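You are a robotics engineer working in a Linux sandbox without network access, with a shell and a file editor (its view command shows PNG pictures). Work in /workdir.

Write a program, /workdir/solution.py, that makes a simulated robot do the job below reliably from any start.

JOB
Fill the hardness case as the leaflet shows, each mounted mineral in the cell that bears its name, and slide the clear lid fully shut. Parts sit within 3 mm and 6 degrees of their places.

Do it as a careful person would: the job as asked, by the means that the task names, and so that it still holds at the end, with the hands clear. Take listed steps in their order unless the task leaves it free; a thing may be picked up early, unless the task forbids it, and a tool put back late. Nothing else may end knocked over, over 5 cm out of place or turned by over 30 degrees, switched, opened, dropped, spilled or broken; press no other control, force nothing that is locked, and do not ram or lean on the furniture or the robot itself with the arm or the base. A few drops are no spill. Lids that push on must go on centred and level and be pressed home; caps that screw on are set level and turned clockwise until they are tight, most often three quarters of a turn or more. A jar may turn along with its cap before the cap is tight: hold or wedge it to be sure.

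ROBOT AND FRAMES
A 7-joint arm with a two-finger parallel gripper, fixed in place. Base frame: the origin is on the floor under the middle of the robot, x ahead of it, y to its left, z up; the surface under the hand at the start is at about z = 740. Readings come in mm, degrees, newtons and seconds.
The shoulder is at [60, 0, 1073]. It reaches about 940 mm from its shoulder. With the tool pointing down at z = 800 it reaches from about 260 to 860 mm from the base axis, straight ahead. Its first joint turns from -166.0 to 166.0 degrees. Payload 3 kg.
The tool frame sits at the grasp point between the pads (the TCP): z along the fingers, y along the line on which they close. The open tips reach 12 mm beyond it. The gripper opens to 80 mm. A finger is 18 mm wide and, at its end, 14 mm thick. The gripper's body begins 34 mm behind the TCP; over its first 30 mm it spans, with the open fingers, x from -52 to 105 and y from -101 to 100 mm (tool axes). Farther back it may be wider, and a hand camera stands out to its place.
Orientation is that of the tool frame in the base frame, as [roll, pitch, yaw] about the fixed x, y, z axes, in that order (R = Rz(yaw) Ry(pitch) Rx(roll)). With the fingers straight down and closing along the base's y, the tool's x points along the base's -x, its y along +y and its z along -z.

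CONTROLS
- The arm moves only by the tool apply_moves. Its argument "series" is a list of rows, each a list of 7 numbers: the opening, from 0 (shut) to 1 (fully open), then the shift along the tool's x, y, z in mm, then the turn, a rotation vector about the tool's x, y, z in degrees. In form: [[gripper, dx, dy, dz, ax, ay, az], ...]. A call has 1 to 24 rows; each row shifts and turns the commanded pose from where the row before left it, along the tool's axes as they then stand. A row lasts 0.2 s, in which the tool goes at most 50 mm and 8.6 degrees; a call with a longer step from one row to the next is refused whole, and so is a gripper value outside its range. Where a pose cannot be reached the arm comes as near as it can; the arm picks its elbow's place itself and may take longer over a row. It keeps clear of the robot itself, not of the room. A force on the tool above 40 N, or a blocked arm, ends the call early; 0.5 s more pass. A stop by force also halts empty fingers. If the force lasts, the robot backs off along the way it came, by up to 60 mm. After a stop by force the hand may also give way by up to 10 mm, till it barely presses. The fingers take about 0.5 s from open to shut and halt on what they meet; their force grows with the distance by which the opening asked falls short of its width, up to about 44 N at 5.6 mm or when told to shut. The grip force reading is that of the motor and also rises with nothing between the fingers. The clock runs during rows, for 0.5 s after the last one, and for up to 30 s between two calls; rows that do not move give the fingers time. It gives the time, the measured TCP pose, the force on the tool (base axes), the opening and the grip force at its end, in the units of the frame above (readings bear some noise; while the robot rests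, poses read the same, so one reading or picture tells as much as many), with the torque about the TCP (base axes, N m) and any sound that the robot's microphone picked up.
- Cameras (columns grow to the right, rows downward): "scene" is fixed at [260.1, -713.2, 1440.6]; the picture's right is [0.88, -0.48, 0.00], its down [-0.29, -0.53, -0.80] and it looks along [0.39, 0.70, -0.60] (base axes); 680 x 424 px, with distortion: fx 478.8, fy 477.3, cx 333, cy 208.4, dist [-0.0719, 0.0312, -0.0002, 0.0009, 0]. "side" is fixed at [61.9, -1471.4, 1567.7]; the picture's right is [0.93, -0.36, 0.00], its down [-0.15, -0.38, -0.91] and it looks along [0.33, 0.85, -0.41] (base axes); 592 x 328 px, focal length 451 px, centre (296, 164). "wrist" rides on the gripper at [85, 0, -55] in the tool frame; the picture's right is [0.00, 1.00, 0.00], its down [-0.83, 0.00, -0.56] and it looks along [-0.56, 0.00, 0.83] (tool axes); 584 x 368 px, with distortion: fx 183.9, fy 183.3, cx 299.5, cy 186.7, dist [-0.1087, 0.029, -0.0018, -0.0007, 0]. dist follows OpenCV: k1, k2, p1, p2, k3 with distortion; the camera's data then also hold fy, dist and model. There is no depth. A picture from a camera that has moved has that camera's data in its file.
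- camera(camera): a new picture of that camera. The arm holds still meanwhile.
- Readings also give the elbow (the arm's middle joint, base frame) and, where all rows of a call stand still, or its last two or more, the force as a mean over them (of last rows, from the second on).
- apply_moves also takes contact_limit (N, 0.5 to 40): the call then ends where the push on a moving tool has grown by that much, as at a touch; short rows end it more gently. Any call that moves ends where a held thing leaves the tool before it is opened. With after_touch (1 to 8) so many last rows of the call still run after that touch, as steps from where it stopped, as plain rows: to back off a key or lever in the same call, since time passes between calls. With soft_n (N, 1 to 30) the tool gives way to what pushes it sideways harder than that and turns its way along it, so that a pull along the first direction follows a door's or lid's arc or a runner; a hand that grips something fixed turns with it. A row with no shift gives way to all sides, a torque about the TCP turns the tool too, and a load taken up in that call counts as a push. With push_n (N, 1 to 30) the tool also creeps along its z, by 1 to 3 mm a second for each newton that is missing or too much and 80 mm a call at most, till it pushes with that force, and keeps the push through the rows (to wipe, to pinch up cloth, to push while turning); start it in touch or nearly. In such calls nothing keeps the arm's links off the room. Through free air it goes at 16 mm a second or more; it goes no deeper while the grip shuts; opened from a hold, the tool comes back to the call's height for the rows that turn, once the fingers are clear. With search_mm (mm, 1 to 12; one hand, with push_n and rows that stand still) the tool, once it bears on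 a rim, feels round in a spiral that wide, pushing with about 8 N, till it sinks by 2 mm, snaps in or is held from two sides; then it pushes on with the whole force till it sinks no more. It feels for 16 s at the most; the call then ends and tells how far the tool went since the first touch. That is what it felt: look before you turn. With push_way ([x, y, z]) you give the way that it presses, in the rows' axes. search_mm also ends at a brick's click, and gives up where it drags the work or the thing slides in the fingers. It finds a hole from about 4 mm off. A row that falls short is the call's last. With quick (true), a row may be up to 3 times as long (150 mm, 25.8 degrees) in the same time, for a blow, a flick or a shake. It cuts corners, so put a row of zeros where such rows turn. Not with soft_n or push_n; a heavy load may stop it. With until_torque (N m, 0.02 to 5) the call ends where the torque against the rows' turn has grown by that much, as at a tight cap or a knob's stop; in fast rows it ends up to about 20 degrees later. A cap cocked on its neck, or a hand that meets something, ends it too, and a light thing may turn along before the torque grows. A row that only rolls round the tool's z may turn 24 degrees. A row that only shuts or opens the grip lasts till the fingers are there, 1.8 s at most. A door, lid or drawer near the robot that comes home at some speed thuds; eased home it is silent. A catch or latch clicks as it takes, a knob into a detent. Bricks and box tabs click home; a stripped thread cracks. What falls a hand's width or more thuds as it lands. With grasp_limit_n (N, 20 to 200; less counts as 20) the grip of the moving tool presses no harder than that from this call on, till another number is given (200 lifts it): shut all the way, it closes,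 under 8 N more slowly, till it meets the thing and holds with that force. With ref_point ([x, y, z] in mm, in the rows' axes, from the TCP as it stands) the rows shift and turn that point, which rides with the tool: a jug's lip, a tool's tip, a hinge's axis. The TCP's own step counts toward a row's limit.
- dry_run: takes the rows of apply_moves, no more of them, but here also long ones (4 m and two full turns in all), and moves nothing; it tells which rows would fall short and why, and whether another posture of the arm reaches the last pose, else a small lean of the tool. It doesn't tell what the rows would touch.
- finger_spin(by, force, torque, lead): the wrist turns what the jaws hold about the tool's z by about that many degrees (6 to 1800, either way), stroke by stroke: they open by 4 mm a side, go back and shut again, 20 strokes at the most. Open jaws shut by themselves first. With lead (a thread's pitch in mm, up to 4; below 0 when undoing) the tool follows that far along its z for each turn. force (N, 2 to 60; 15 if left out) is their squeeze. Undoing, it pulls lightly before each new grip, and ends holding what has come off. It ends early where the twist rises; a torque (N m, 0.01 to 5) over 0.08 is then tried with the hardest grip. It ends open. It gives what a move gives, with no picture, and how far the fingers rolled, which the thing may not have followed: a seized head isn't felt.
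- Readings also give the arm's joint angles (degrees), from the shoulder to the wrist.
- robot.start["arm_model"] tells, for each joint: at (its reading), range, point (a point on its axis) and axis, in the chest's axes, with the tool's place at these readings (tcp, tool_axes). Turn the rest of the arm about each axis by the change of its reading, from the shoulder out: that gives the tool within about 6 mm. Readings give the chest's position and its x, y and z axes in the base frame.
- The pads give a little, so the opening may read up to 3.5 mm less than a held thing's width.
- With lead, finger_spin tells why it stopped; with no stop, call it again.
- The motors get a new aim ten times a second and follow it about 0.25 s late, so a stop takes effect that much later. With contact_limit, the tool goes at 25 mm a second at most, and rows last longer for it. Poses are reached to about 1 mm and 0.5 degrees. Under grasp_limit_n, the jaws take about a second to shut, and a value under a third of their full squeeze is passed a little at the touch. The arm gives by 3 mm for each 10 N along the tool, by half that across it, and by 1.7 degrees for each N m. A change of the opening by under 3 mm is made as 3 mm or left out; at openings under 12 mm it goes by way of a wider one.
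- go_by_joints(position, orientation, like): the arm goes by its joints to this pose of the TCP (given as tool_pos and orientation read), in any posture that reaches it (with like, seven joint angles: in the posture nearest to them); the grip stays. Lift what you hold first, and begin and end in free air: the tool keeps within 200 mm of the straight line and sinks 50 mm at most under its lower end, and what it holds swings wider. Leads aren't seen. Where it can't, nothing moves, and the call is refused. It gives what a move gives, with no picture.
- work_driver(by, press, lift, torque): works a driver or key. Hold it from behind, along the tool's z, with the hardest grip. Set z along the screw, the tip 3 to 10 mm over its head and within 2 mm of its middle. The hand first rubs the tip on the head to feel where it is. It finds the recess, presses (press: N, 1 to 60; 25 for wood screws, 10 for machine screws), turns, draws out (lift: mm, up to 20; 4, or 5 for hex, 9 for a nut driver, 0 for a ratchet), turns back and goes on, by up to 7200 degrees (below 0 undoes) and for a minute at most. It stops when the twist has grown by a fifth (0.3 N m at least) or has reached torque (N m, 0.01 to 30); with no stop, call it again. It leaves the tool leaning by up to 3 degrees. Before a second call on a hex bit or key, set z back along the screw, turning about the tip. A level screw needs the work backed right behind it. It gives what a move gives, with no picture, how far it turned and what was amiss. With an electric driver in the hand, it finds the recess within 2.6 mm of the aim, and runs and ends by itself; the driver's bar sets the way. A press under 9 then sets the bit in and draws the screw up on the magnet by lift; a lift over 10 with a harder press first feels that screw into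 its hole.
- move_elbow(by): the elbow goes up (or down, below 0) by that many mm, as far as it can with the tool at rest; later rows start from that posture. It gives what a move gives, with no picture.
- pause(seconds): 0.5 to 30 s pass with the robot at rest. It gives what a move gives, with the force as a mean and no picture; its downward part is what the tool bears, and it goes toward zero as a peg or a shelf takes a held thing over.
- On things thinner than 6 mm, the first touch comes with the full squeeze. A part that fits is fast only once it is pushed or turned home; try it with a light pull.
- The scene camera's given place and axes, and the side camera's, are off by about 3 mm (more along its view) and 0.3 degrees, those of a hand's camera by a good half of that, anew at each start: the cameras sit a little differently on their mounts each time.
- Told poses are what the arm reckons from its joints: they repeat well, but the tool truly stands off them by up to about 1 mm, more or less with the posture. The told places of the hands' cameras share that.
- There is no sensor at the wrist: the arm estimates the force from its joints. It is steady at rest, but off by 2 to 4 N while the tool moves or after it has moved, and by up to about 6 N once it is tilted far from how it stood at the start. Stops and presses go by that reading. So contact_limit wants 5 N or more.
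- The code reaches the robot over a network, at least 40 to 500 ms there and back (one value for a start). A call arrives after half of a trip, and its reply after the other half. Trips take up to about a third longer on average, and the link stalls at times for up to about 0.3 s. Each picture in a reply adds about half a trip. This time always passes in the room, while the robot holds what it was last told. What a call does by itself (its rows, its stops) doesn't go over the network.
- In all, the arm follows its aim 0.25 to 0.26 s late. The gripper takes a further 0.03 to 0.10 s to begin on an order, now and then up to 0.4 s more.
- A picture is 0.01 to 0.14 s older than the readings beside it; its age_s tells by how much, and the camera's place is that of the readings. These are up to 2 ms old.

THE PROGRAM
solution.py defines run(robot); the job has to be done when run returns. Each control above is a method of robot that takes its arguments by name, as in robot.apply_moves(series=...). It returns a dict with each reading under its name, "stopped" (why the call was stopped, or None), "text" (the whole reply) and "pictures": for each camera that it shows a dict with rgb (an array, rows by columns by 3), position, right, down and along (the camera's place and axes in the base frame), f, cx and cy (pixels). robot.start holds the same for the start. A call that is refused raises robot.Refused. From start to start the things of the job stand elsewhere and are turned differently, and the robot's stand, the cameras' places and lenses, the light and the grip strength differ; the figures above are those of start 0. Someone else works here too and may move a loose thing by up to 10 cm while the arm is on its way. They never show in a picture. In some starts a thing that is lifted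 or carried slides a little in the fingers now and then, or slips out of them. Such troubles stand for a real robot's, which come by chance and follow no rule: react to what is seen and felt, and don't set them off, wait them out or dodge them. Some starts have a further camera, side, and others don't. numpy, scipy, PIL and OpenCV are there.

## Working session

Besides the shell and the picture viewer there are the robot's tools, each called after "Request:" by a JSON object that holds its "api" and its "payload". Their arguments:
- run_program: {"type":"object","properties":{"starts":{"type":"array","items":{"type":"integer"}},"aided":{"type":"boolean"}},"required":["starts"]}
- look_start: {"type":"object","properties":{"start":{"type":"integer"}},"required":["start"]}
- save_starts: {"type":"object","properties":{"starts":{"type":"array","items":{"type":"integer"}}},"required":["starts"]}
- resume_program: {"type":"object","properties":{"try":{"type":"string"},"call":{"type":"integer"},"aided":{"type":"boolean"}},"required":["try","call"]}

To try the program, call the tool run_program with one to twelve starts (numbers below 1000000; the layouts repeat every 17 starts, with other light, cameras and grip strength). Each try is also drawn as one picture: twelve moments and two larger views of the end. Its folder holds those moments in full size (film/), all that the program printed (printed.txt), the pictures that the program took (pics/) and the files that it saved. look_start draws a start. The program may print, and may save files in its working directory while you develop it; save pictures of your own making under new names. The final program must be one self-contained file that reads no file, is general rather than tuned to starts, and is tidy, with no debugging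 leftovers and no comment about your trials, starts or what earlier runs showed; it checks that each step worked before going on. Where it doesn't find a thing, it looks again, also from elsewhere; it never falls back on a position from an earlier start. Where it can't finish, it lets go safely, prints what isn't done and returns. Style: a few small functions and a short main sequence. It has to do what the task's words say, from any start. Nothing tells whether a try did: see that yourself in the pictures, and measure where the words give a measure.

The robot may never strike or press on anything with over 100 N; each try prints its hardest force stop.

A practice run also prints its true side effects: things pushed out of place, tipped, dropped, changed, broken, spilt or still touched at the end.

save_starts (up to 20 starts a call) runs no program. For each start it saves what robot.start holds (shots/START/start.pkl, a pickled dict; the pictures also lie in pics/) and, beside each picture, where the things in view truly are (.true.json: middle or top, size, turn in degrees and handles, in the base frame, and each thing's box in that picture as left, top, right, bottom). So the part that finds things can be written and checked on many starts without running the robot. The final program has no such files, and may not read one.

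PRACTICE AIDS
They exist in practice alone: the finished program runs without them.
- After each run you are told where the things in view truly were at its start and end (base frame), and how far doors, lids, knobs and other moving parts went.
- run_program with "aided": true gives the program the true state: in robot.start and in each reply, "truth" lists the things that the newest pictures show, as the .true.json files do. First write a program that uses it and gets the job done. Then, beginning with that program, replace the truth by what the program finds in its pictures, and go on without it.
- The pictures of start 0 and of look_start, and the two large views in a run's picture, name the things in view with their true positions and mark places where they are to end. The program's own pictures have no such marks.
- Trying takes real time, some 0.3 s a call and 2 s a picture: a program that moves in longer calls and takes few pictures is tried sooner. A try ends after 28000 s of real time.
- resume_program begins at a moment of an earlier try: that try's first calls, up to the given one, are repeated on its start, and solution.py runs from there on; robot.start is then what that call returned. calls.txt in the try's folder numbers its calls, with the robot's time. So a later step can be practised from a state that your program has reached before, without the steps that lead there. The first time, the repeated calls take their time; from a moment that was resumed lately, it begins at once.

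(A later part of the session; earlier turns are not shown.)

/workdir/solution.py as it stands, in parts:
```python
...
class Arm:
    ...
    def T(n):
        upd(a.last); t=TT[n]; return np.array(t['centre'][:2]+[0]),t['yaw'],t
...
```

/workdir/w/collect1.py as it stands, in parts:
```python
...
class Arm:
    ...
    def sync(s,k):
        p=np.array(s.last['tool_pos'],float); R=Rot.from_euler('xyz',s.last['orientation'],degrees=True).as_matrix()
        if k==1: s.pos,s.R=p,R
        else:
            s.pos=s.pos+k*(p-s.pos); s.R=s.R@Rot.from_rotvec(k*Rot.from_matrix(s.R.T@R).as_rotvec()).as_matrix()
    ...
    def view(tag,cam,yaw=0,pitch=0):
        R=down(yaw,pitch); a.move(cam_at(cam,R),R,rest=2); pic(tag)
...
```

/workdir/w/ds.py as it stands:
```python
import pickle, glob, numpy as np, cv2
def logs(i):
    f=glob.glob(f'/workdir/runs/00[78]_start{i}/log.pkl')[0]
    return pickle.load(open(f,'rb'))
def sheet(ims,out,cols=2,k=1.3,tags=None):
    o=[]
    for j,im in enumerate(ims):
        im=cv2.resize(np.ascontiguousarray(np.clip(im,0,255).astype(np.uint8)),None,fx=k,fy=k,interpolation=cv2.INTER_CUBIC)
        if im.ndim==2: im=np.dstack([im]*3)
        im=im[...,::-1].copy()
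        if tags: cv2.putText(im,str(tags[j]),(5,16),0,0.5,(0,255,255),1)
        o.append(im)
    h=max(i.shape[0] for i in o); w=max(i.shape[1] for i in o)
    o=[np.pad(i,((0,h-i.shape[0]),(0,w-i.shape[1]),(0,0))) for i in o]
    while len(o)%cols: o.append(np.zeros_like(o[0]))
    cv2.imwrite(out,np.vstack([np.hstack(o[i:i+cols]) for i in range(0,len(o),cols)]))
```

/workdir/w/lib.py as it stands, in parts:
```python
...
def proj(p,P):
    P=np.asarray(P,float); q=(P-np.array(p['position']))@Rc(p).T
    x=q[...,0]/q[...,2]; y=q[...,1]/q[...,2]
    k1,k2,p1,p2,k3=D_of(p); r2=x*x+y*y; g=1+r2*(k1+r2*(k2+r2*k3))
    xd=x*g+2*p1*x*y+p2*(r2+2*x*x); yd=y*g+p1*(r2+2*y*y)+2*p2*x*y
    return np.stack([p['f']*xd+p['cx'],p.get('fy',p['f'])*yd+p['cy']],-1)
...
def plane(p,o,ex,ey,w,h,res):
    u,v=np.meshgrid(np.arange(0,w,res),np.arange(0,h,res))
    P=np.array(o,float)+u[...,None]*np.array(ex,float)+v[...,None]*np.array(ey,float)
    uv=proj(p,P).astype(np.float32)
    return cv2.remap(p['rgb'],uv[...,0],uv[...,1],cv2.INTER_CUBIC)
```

View /workdir/w/a.png

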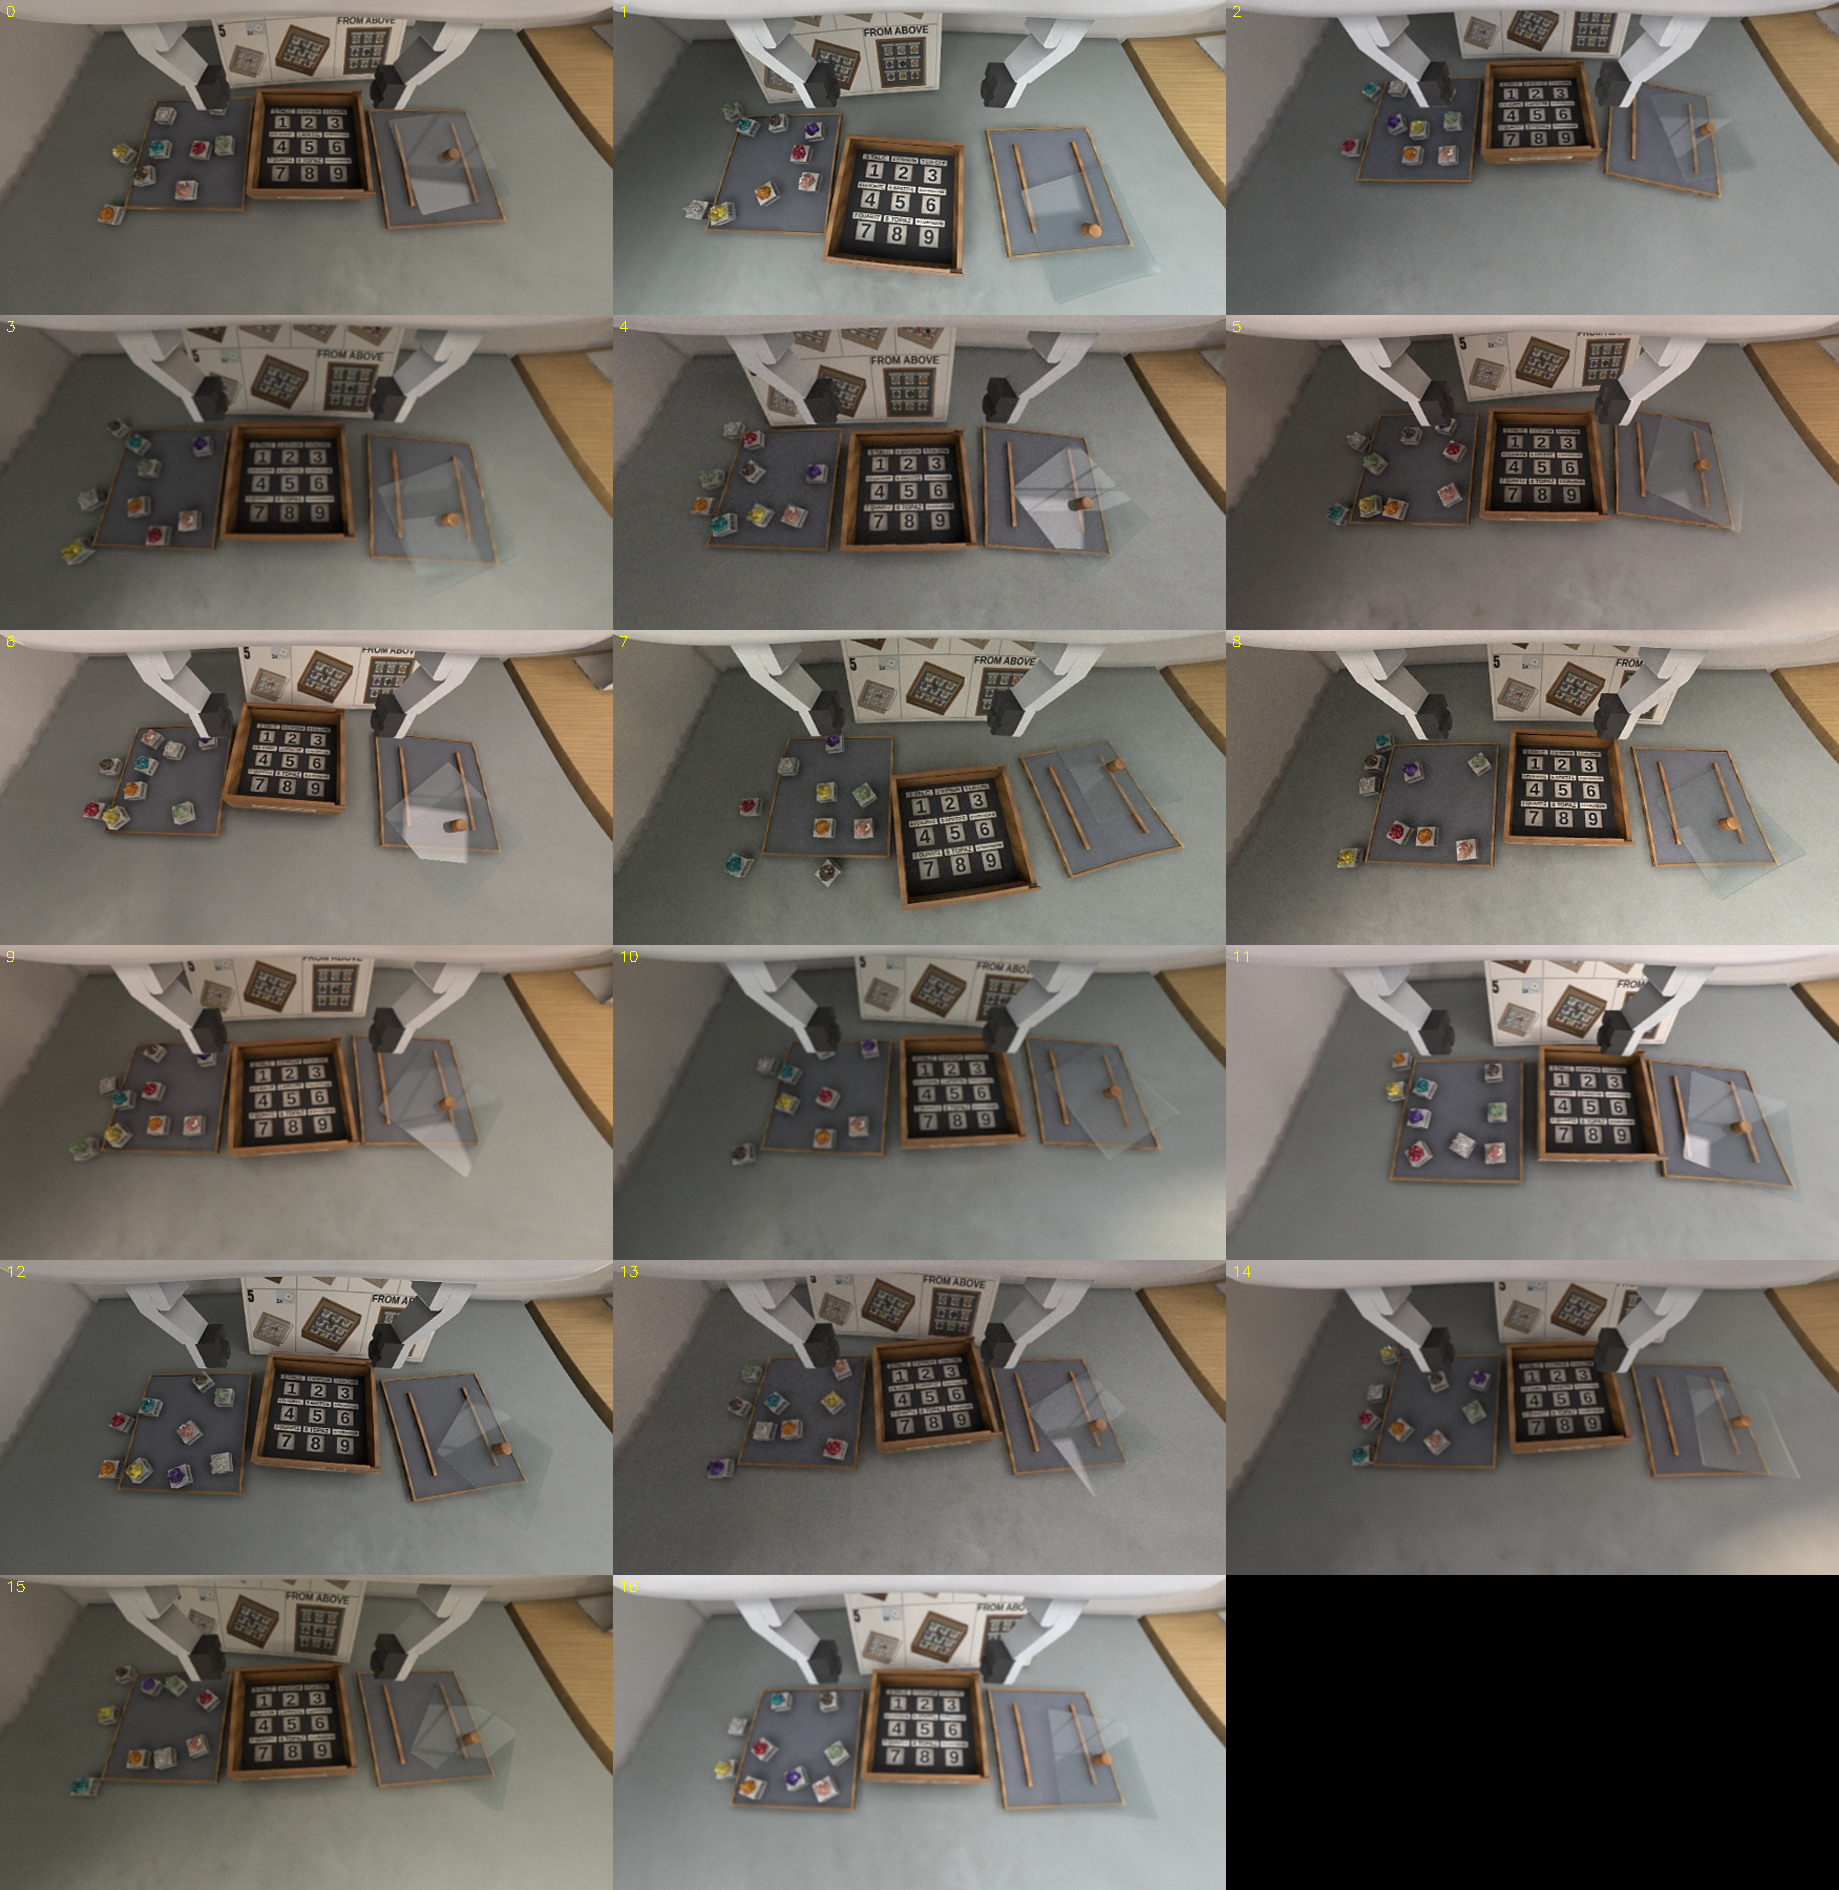

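View /workdir/w/b.png

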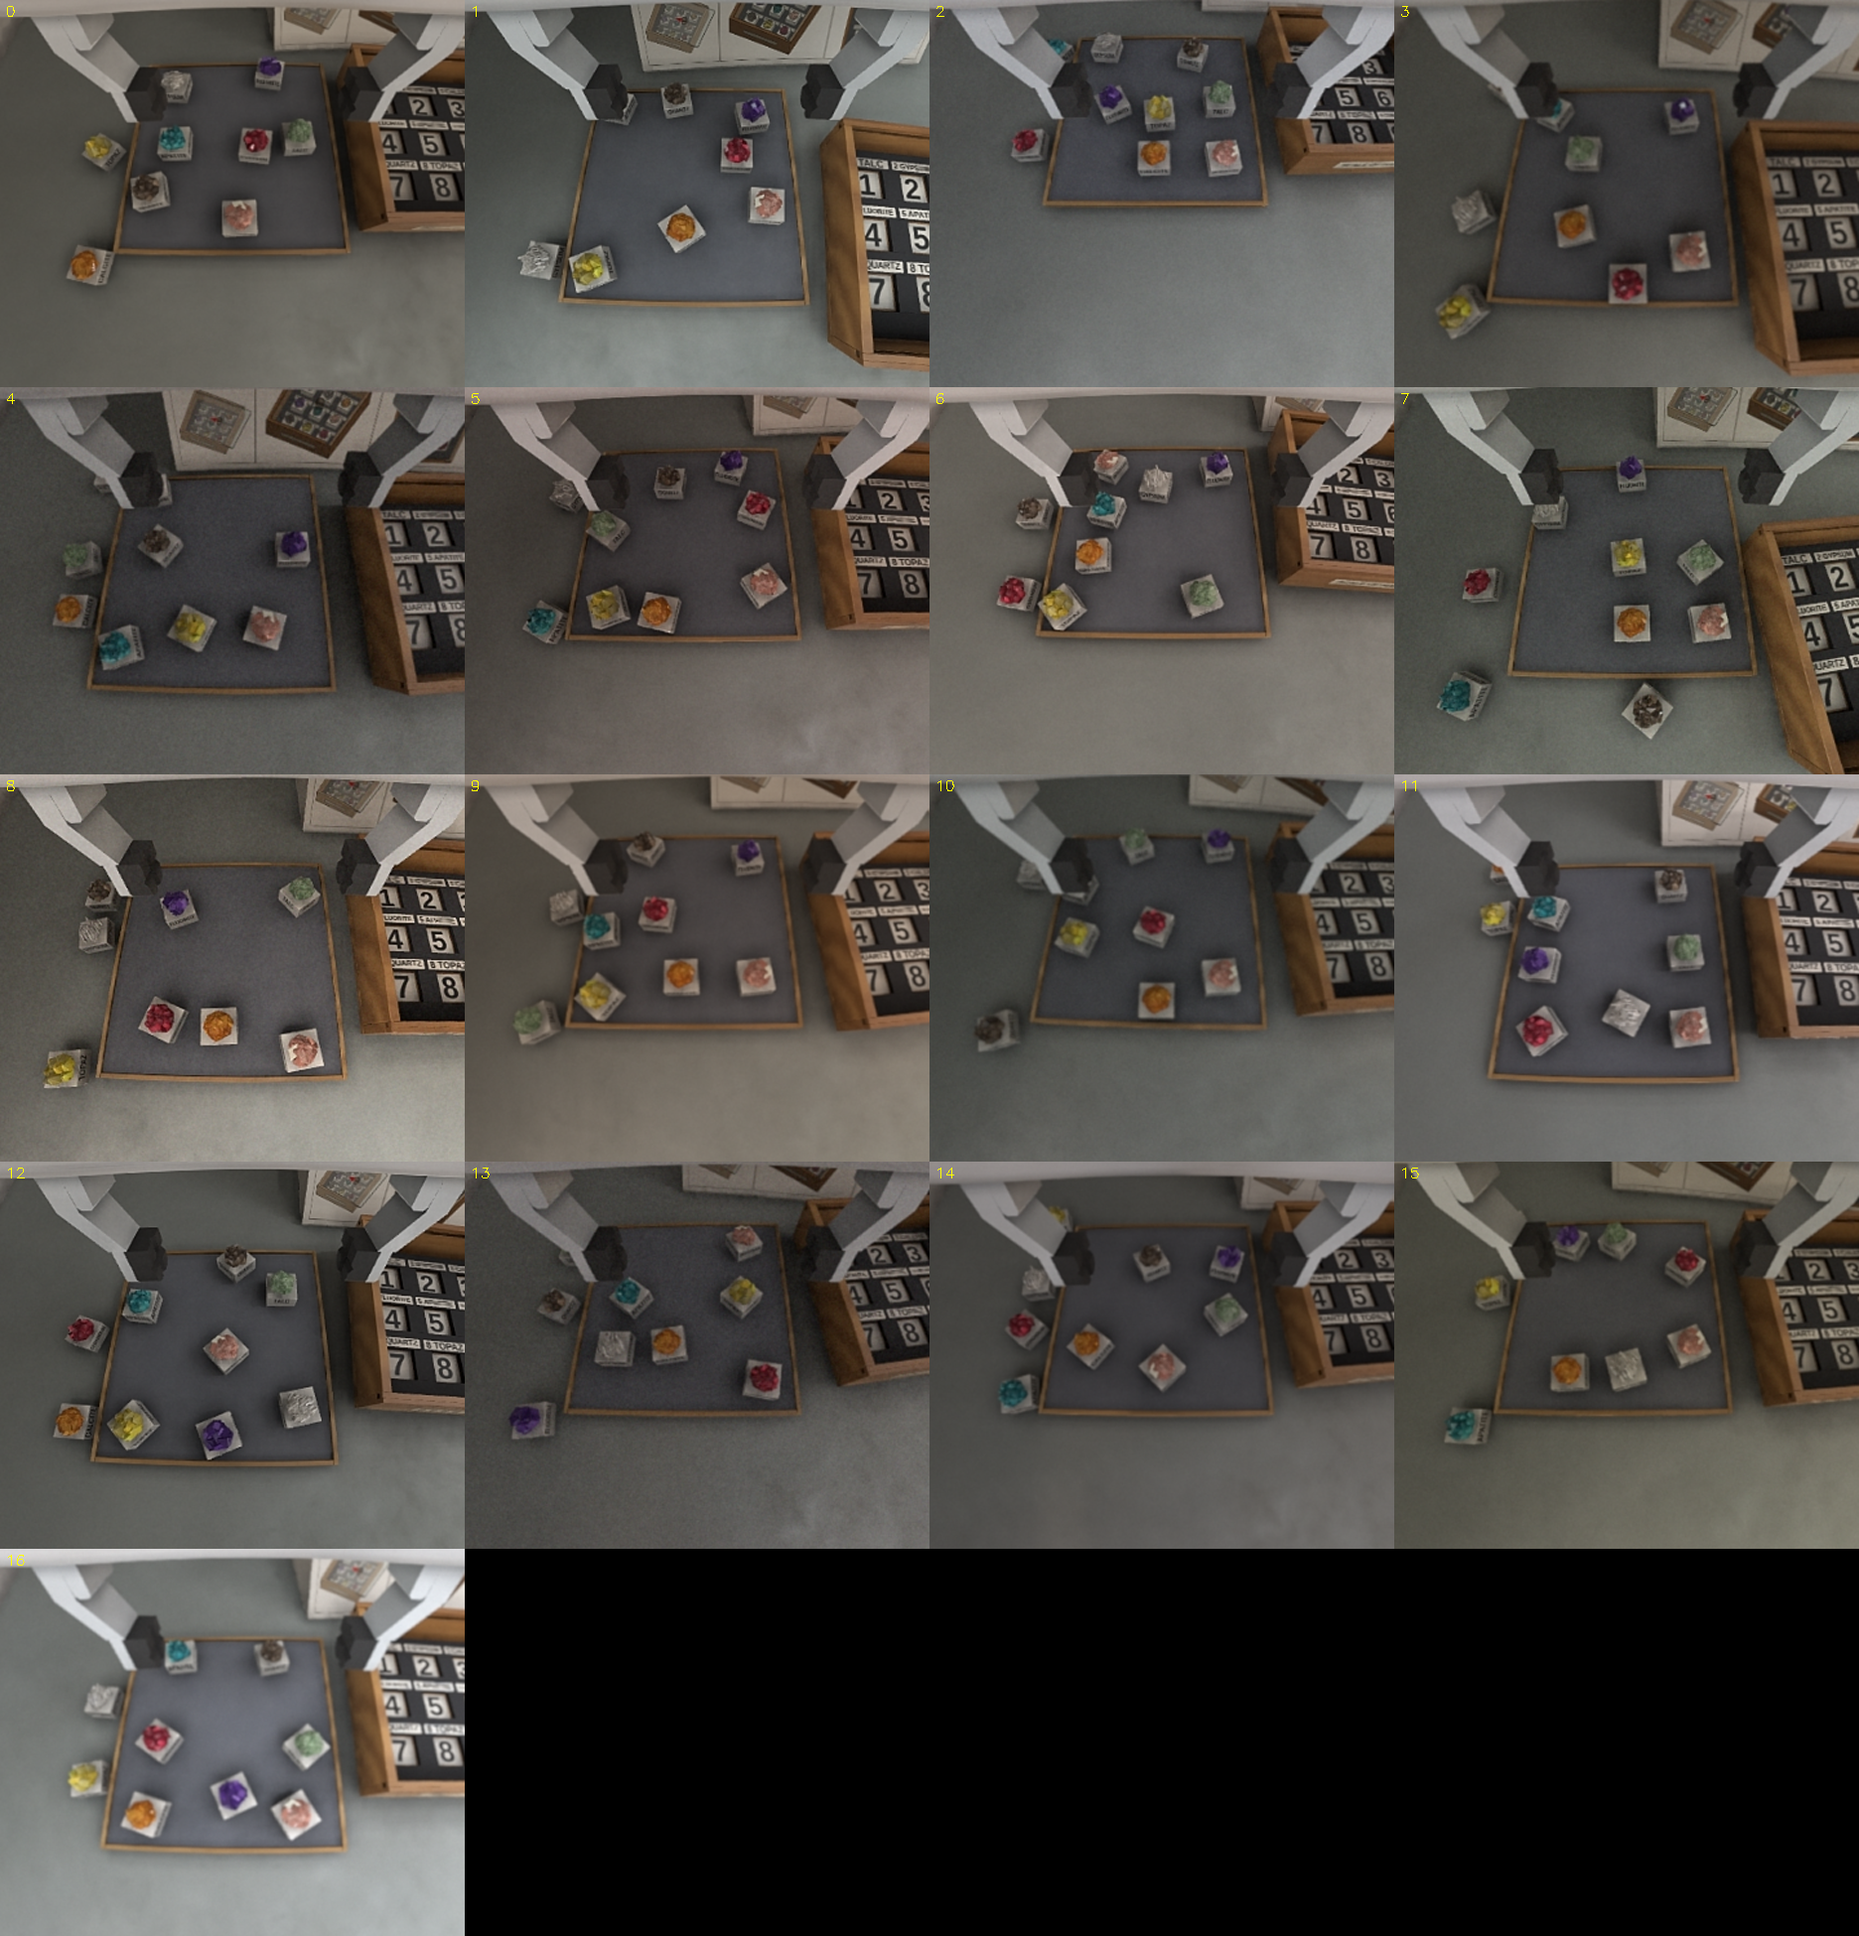

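```bash
cd /workdir/w; grep -n "corner" -B3 -A6 ../solution.py | head -60; python -c "
from ds import *; from lib import *
ims=[];t=[]
for i in range(6,17):
    L=logs(i)
    for k in range(4):
        es=[e for e in L if e['tag']=='corner%d'%k]
        if not es: ims.append(np.zeros((150,150,3))); t.append('');continue
        e=es[0]; l=e['truth']['sliding lid']; R=Rot.from_euler('z',l['yaw'],degrees=True).as_matrix()
        q=R.T@(e['pic']['position']-np.array(l['centre'])); s=np.sign(q[:2])
        best=None
        for sx in(-1,1):
          for sy in(-1,1):
            c=np.array(l['centre'][:2]+[761])+R@[104*sx,103.5*sy,0]; d=np.linalg.norm(proj(e['pic'],c)-[299,230])+(1e3 if (c-e['pic']['position'])@e['pic']['along']<0 else 0)
            if best is None or d<best[0]: best=(d,c,sx,sy)
        _,c,sx,sy=best
        im=plane(e['pic'],c-sx*R[:,0]*35-sy*R[:,1]*35,sx*R[:,0],sy*R[:,1],55,55,.25).astype(float)
        m=np.median(im); im=(im-m)*4+128
        ims.append(im); t.append('%d %+d%+d t%d h%d'%(i,sx,sy,l['tilt'],e['pic']['position'][2]))
sheet(ims,'a.png',8,1,t)
"
```

```text
56-        for k in range(4):
57-            d=(ly+45+90*k-az+100)%360-100
58-            a.move(l+[0,0,850],down(az+(d if k==0 else 40)))
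59:            view('corner%d'%k,l+rot('z',az+d)@[-135,0,875],az+d,0)
60-        a.move(l+[0,0,900],down(az+40))
61-        a.move(a.pos*[1,1,0]+[0,0,900],down(0))
62-        c,cy,_=T('hardness case')
63-        for k,(dy,pt) in enumerate(((-70,0),(70,0),(0,-20),(0,0))):
64-            view('case%d'%k,c+rot('z',dy)@[-75 if pt==0 else -40,0,915],dy,pt)
65-        view('min0',[540,c[1]+230,1000],0,-15)
```

View /workdir/w/a.png

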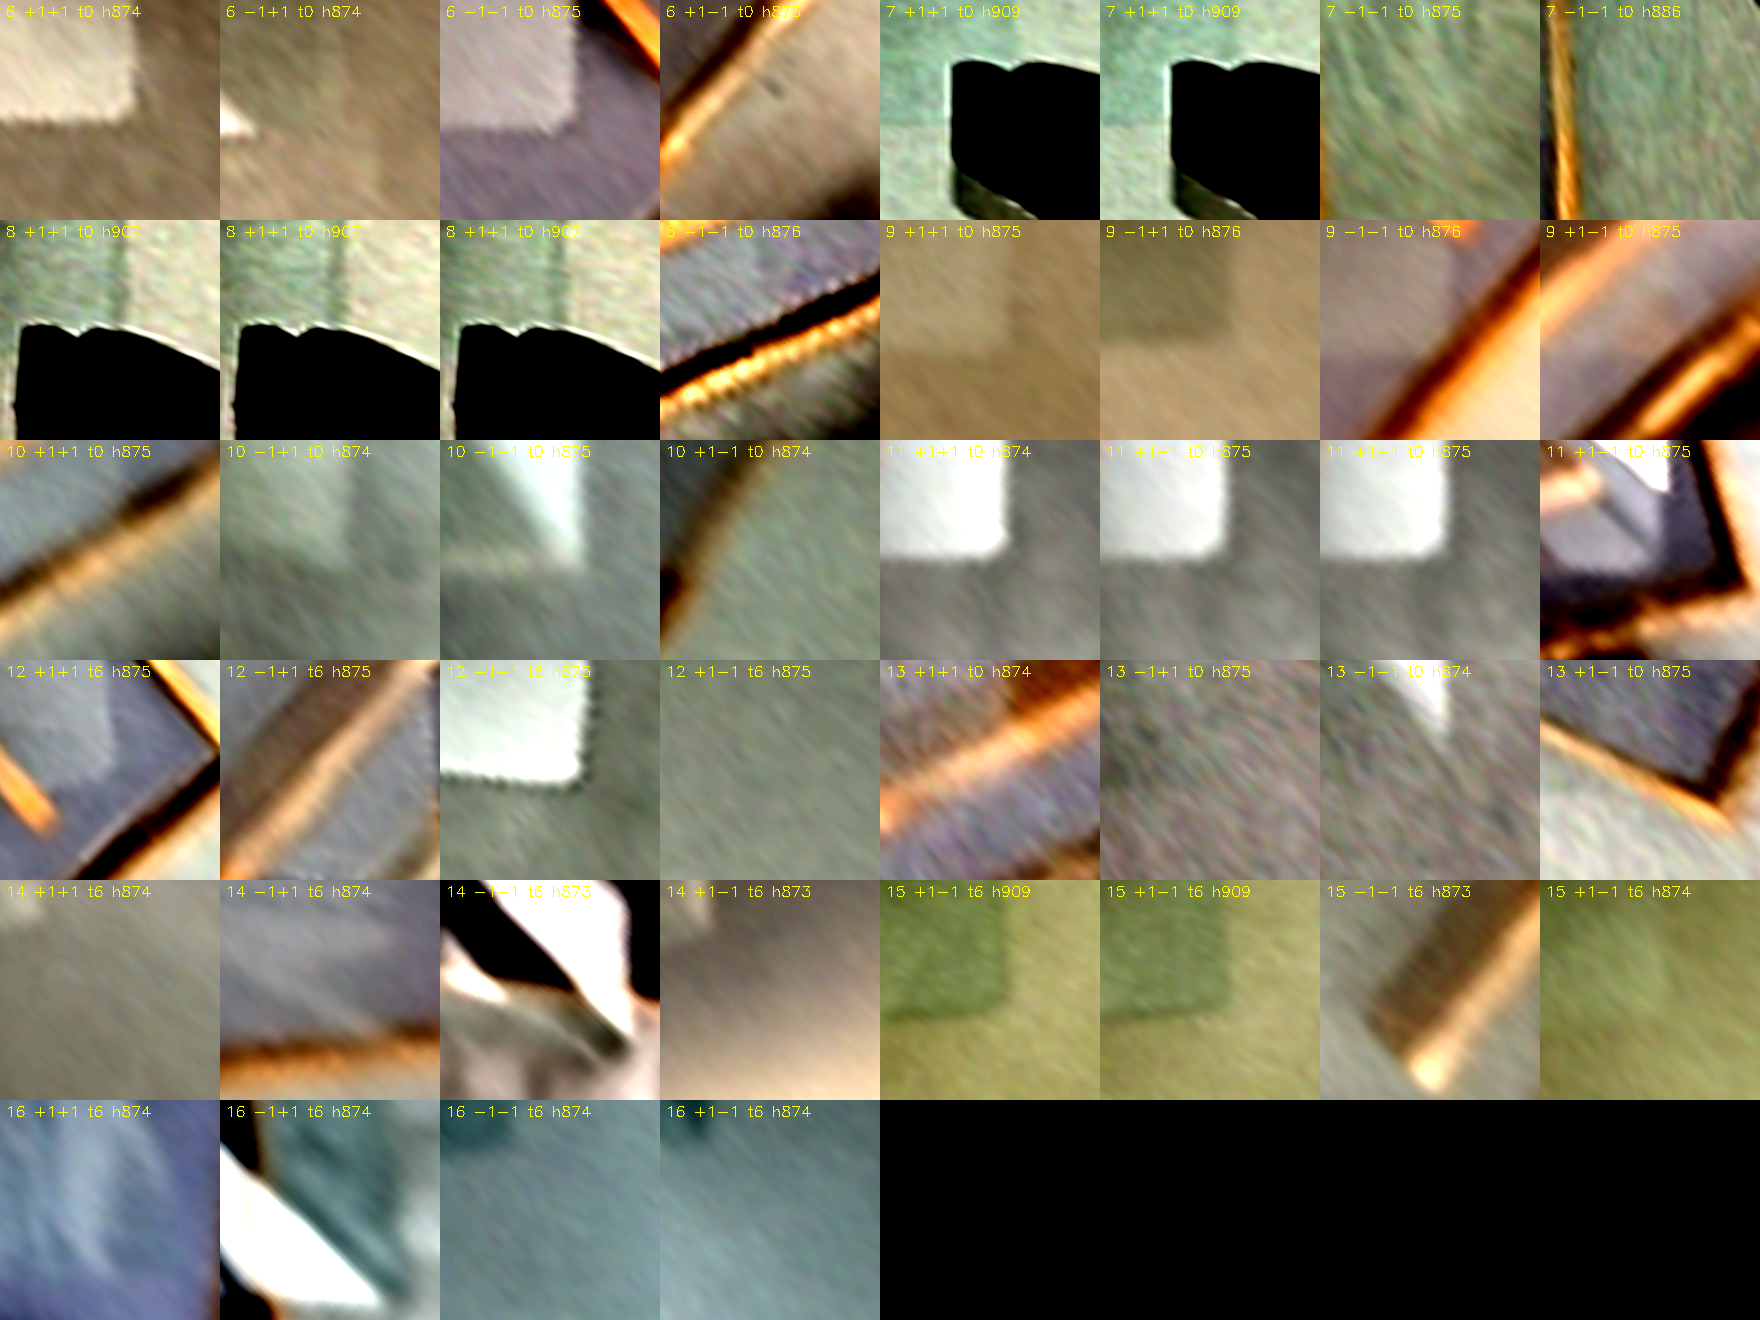

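```bash
cd /workdir/w; python -c "
from ds import *
L=logs(1)
sel=[[e for e in L if e['tag']==t][0] for t in ('case0','case1','above topaz','above quartz','placed quartz','full1')]
sheet([e['pic']['rgb'][::-1,::-1] for e in sel],'a.png',2,1.7,[e['tag'] for e in sel])
"
```

```text
(no output)
```

View /workdir/w/a.png

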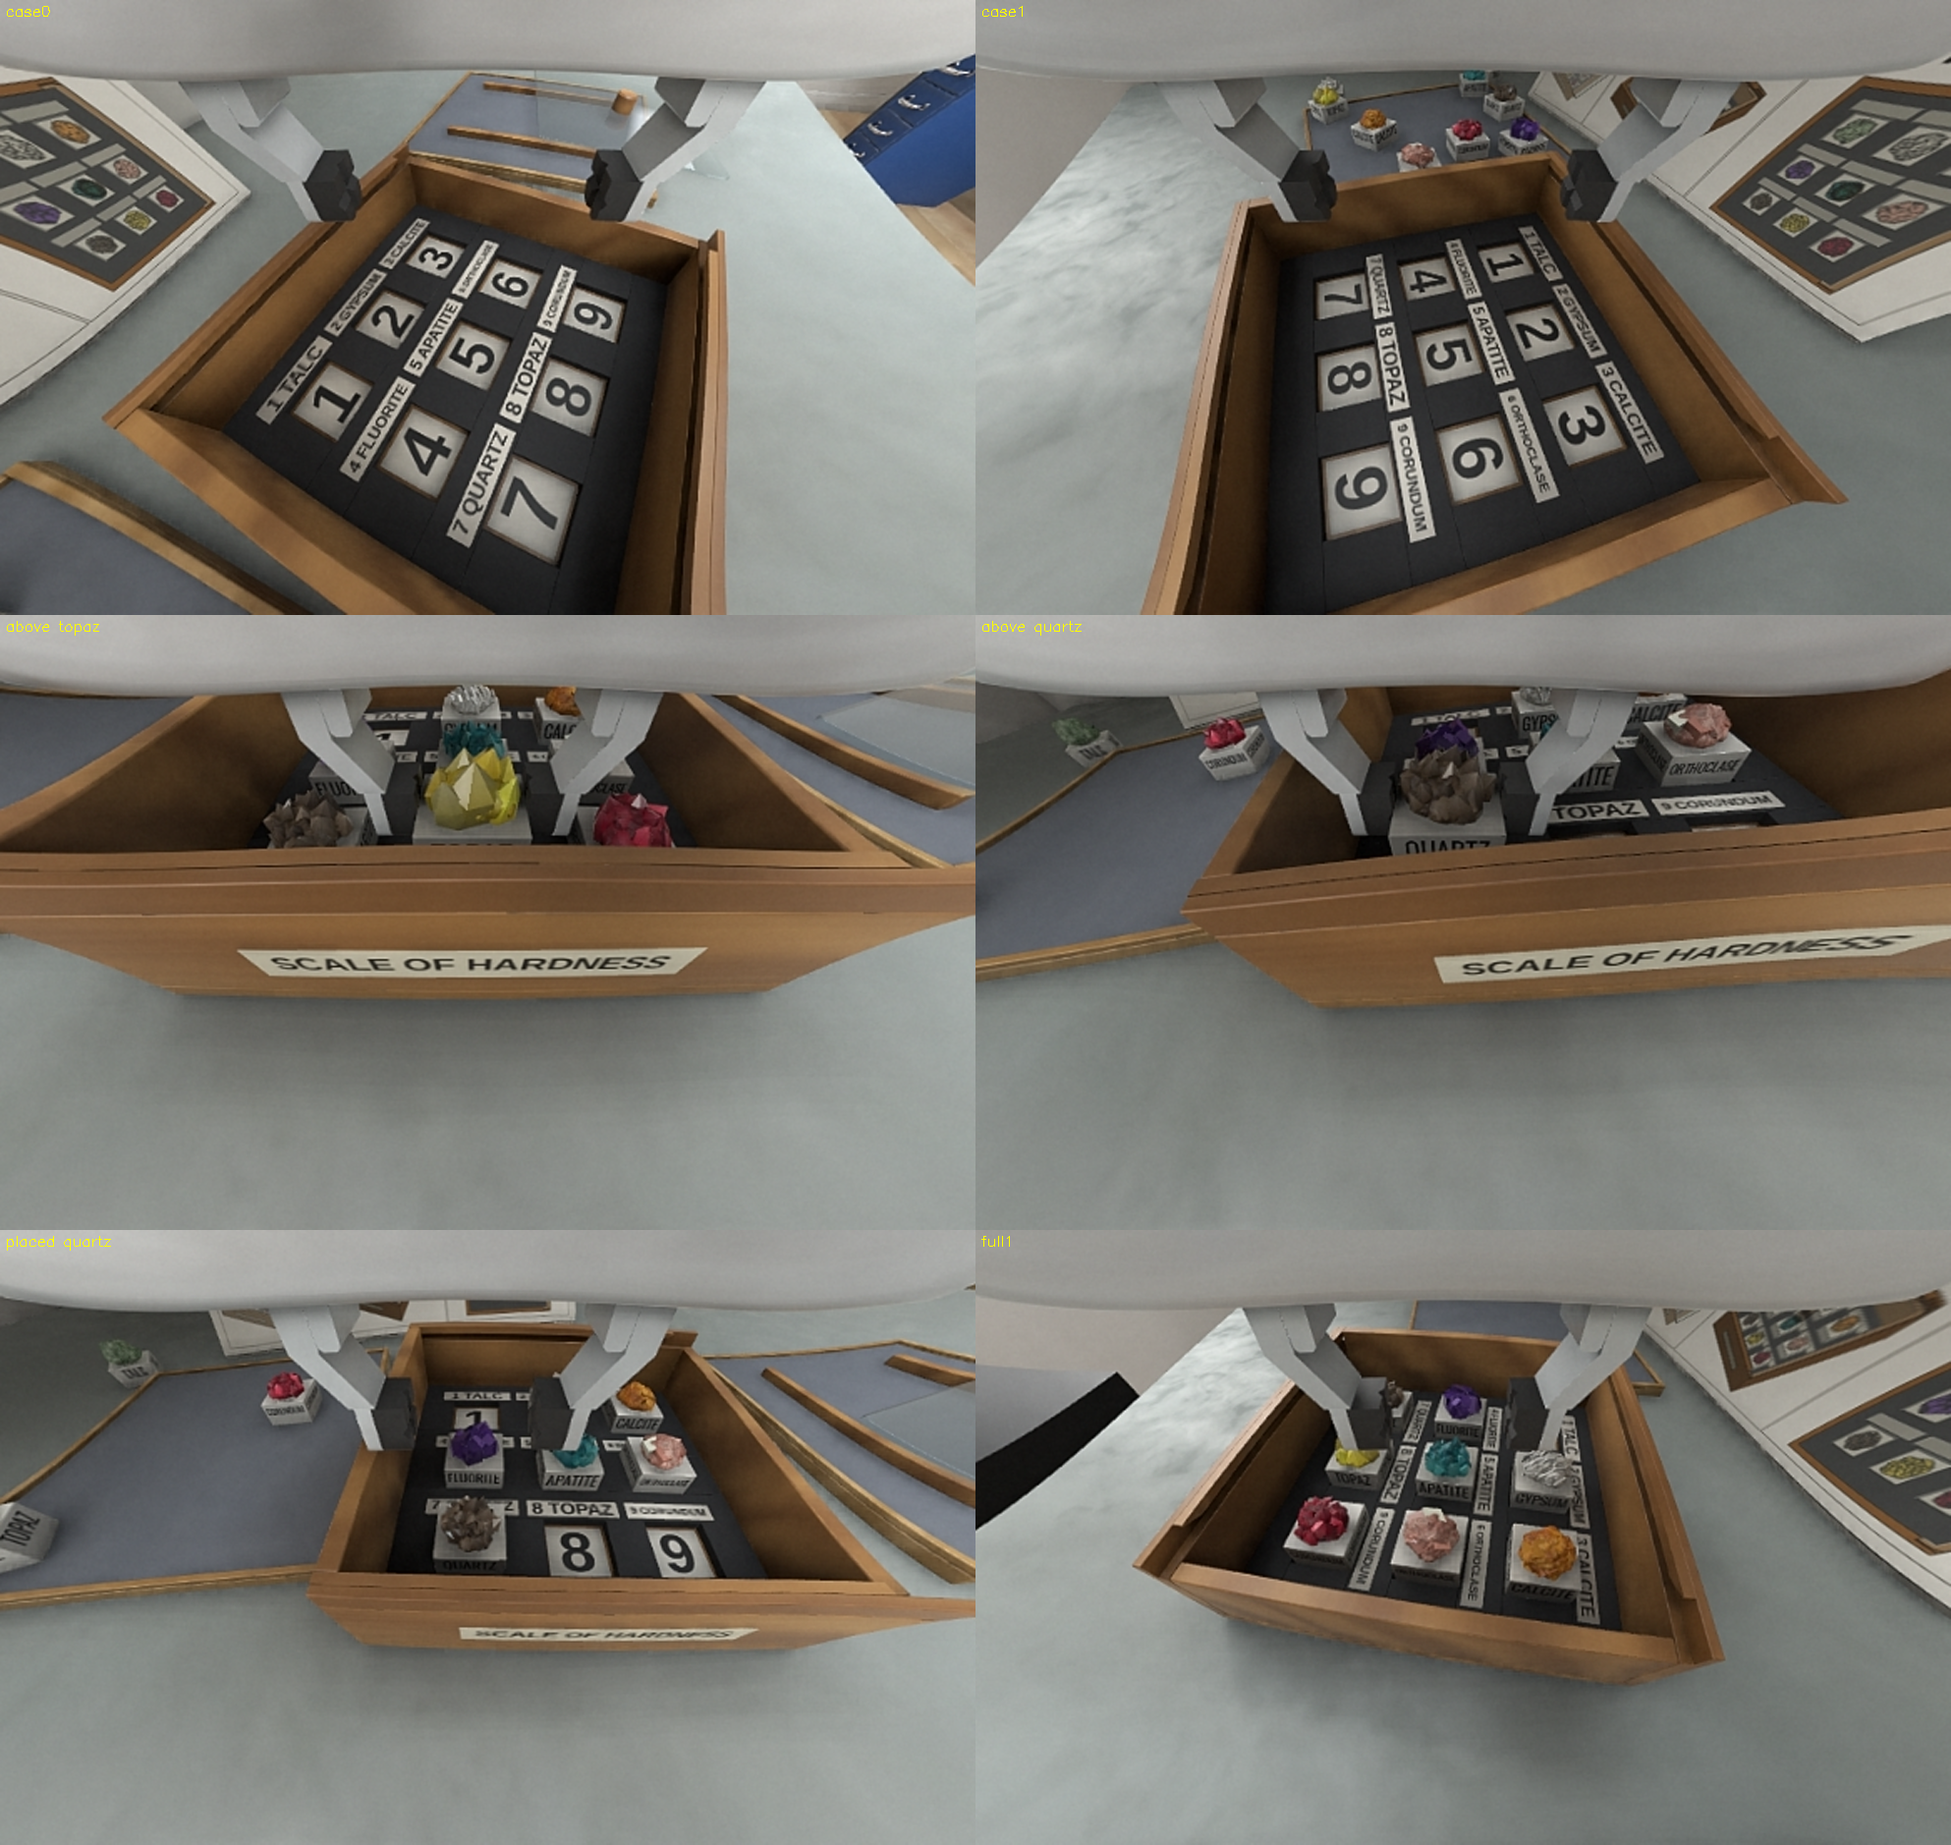

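```bash
cd /workdir/w; cat > core.py <<'E'
import itertools
import cv2
import numpy as np
from scipy.spatial.transform import Rotation

inv = np.linalg.inv
TABLE = 740.0

def frame(x=0., y=0., z=0., yaw=0., pitch=0., roll=0.):
    pose = np.eye(4)
    pose[:3, :3] = Rotation.from_euler('xyz', [roll, pitch, yaw], degrees=True).as_matrix()
    pose[:3, 3] = x, y, z
    return pose

def from_step(step):
    pose = frame(*step[:3])
    pose[:3, :3] = Rotation.from_rotvec(step[3:], degrees=True).as_matrix()
    return pose

def to_step(pose):
    return np.r_[pose[:3, 3], Rotation.from_matrix(pose[:3, :3]).as_rotvec(degrees=True)]

def apply(pose, points):
    return np.asarray(points, float) @ pose[:3, :3].T + pose[:3, 3]

def heading(pose):
    return np.degrees(np.arctan2(pose[1, 0], pose[0, 0]))

def unit(v):
    return v / (np.linalg.norm(v, axis=-1, keepdims=True) + 1e-9)

def boxes(pose, spans):
    return [(inv(pose), np.array(s[0::2], float), np.array(s[1::2], float)) for s in spans]

def hidden(eye, points, solids):
    out = np.zeros(points.shape[:-1], bool)
    for into, low, high in solids:
        start = apply(into, eye)
        way = apply(into, points) - start + 1e-9
        a, b = (low - start) / way, (high - start) / way
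        enter, leave = np.minimum(a, b).max(-1), np.maximum(a, b).min(-1)
        out |= (enter < leave) & (enter < 1) & (leave > 0)
    return out

def hand_spans(opening, m=0):
    w = opening / 2
    spans = [(-25, 21, -102, 102, -100, -33)]
    for a, b, z0, z1 in ((-1, 17, -7, 13), (2, 22, -17, -7), (8, 28, -34, -17)):
        spans += [(-11, 11, w + a, w + b, z0, z1), (-11, 11, -w - b, -w - a, z0, z1)]
    return spans

class View:
    def __init__(self, picture, tool=None, opening=0, mount_error=np.eye(4)):
        self.picture = picture
        self.rgb = cv2.GaussianBlur(picture['rgb'].astype(np.float32), (0, 0), 0.6)
        self.told = np.eye(4)
        self.told[:3, :3] = Rotation.from_matrix(np.c_[picture['right'], picture['down'], picture['along']]).as_matrix()
        self.told[:3, 3] = picture['position']
        self.pose = self.told @ mount_error
        self.tool = tool
        self.hand = boxes(tool, hand_spans(opening)) if tool is not None else []

    def pixels(self, points):
        p = self.picture
        q = apply(inv(self.pose), points)
        depth = np.maximum(q[..., 2], 1)
        x, y = q[..., 0] / depth, q[..., 1] / depth
        k1, k2, p1, p2, k3 = p.get('dist', np.zeros(5))
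        r = x * x + y * y
        gain = 1 + r * (k1 + r * (k2 + r * k3))
        return np.stack([p['f'] * (x * gain + 2 * p1 * x * y + p2 * (r + 2 * x * x)) + p['cx'],
                         p.get('fy', p['f']) * (y * gain + p1 * (r + 2 * y * y) + 2 * p2 * x * y) + p['cy']], -1)

    def sees(self, points, solids=()):
        uv = self.pixels(points)
        inside = ((uv > 3) & (uv < np.array(self.rgb.shape[1::-1]) - 4)).all(-1)
        return inside & ~hidden(self.pose[:3, 3], points, self.hand + list(solids))

    def colours(self, uv):
        grid = uv.reshape(-1, uv.shape[-2], 2).astype(np.float32)
        return cv2.remap(self.rgb, grid, None, cv2.INTER_LINEAR, borderMode=cv2.BORDER_REPLICATE).reshape(*uv.shape[:-1], 3)

def edge(a, b, dark=(0, 0, 0), spacing=4.):
    a, b = np.array(a, float), np.array(b, float)
    n = max(1, round(np.linalg.norm(b - a) / spacing))
    points = a + (np.arange(n)[:, None] + .5) / n * (b - a)
    return np.stack(np.broadcast_arrays(points, (b - a) / n, np.array(dark, float)), 1)

def outline(x0, x1, y0, y1, z, sign=1, spacing=4.):
    return np.concatenate([edge((x0, y0, z), (x0, y1, z), (-sign, 0, 0), spacing), edge((x1, y0, z), (x1, y1, z), (sign, 0, 0), spacing),
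                           edge((x0, y0, z), (x1, y0, z), (0, -sign, 0), spacing), edge((x0, y1, z), (x1, y1, z), (0, sign, 0), spacing)])

def edge_profiles(view, model, pose, solids, offsets, faint):
    """How edge-like the picture is beside each visible model point, and how a change of pose shifts the point."""
    keep = view.sees(apply(pose, model[:, 0]), solids)
    if not keep.any():
        return np.zeros((0, len(offsets))), np.zeros((0, 6)), keep
    points, along, dark = model[keep].transpose(1, 0, 2)
    uv = view.pixels(apply(pose, points))
    along = view.pixels(apply(pose, points + along / 2)) - view.pixels(apply(pose, points - along / 2))
    across = unit(along[:, ::-1] * [1, -1])
    slope = np.stack([((view.pixels(apply(pose, points + .1 * e)) - uv) * across).sum(-1) * 10 for e in np.eye(3)], -1)
    strip = np.r_[offsets[0] - 1, offsets[0] - .5, offsets, offsets[-1] + .5, offsets[-1] + 1]
    rgb = np.mean([view.colours((uv + k * along)[:, None] + strip[:, None] * across[:, None]) for k in (-.4, -.2, 0, .2, .4)], 0)
    fall = (rgb[:, :-4] - rgb[:, 4:]) / (rgb.mean((1, 2), keepdims=True) + 20)
    side = np.sign((slope * dark).sum(-1))[:, None]
    strength = np.where(side == 0, np.sqrt((fall ** 2).mean(-1)), np.maximum(fall.mean(-1) * side, 0))
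    ridge = np.zeros_like(strength)
    ridge[:, 1:-1] = np.clip(strength[:, 1:-1] - .85 * cv2.dilate(strength, np.ones((1, 5)))[:, 1:-1], 0, None) / .15
    return ridge / (strength + faint), np.c_[slope, np.radians(np.cross(points, slope))], keep

def fit(model, own, pose, views, spread, solids=(), faint=.06, dbg=None):
    """The pose within `spread` (mm, degrees) at which the model's edges lie on the pictures' edges, and their share that does."""
    guess, spread = pose, np.array(spread, float) + 1e-3
    draws = np.random.default_rng(0).uniform(-1, 1, (1500, 6)) * spread * np.linspace(0, 1, 1500)[:, None] ** .3
    for reach in (24, 4, 3):
        offsets = np.arange(-reach, reach + .1, .5)
        found = [edge_profiles(v, model, pose, boxes(pose, own) + list(solids), offsets, faint) for v in views]
        profile, slope = (np.concatenate([f[k] for f in found]) for k in (0, 1))
        if len(profile) < 8:
            return guess, 0.
        step = np.zeros(6)
        if reach > 4:
            wide = cv2.GaussianBlur(profile, (13, 1), 2.5)
            cells = np.clip((slope @ draws.T + reach) * 2 + .5, 0, len(offsets) - 1).astype(int)
            step = draws[np.take_along_axis(wide, cells, 1).sum(0).argmax()]
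        so_far = to_step(inv(guess) @ pose)
        for width in (2, 1.5, 1.2, 1, 1, 1) if reach>4 else (1.2, 1, 1, 1, 1):
            weight = profile * np.exp(-.5 * ((offsets - (slope @ step)[:, None]) / width) ** 2)
            mass = weight.sum(1)
            aim, trust = weight @ offsets / (mass + 1e-9), mass ** 2 / (mass ** 2 + .5)
            step = np.linalg.solve(slope.T * trust @ slope + np.diag(4 / spread ** 2), slope.T * trust @ aim - 4 * so_far / spread ** 2)
        pose = pose @ from_step(step)
    if dbg is not None: dbg.update(res=aim - slope @ step, trust=trust, slope=slope, keep=[f[2] for f in found], mass=mass)
    return pose, trust.mean()

CAMERA = None
def view_of(e, err=np.eye(4)):
    s = e['state']; tool = frame(*s['tool_pos'], *s['orientation'][::-1])
    return View(e['pic'], tool, s['opening'], err)

def draw(view, items, k=2):
    im = cv2.resize(view.picture['rgb'], None, fx=k, fy=k, interpolation=cv2.INTER_CUBIC)
    for model, own, pose, solids in items:
        P = apply(pose, model[:, 0]); ok = view.sees(P, boxes(pose, own) + list(solids))
        for (u, v), o in zip((view.pixels(P) + .5) * k - .5, ok):
            if abs(u) < 1e4 and abs(v) < 1e4 and o: cv2.circle(im, (int(u * 16), int(v * 16)), 14, (0, 255, 0) if o else (255, 0, 0), -1, cv2.LINE_AA, 4)
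    return im[::-1, ::-1]
E
cat > t1.py <<'E'
from core import *; from ds import *; import time
CELLS=[(58*(1-i//3),58*(1-i%3)) for i in range(9)]
LAB=np.concatenate([outline(x+20.5,x+32,y-26.5,y+26.5,16) for x,y in CELLS])
WALLS=[(-108,-101,-108,108,0,62),(101,108,-108,108,0,62),(-108,108,101,108,0,62),(-108,108,-108,-101,0,52)]
def casepose(e):
    c=e['truth']['hardness case']; return frame(*c['centre'][:2],740,c['yaw']+90)
if __name__=='__main__':
  ims=[]
  for i in (1,3,9):
    L=logs(i)
    for e in L:
        if e['tag'] in('case0','case1','case2','case3'):
            v=view_of(e); T=casepose(e); t=time.time()
            P,s=fit(LAB,WALLS,T,[v],[5,5,4,1,1,3]); print(i,e['tag'],np.round(to_step(inv(T)@P),2),round(s,2),round(time.time()-t,2))
            if e['tag'] in('case0','case3'): ims.append(draw(v,[(LAB,WALLS,P,[])])[50:700,150:1050])
  sheet(ims,'a.png',2,1)
E
python t1.py
```

```text
1 case0 [-1.69  1.26 -1.55  0.01  0.11 -0.37] 0.79 0.02
1 case1 [-2.5   1.41 -1.6   0.03  0.07 -0.34] 0.78 0.03
1 case2 [-2.34  1.69 -1.34  0.05  0.09 -0.3 ] 0.78 0.02
1 case3 [-1.98  1.82 -1.31  0.03  0.19 -0.32] 0.78 0.02
3 case0 [-1.73  2.36 -0.18  0.13  0.03 -0.27] 0.83 0.02
3 case1 [-0.55  1.78  0.32  0.01 -0.01 -0.35] 0.82 0.02
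3 case2 [-1.52  1.67  0.28  0.03  0.13 -0.26] 0.8 0.02
3 case3 [-1.37  1.47  0.43  0.08  0.25 -0.26] 0.81 0.02
9 case0 [-0.87  0.3  -0.7  -0.06  0.1  -0.08] 0.82 0.02
9 case1 [-0.93 -1.2  -0.44  0.08 -0.07 -0.05] 0.83 0.02
9 case2 [-1.78 -0.35 -0.24 -0.03  0.08 -0.03] 0.81 0.02
9 case3 [-1.35 -0.46 -0.46 -0.06  0.12 -0.06] 0.79 0.02
```

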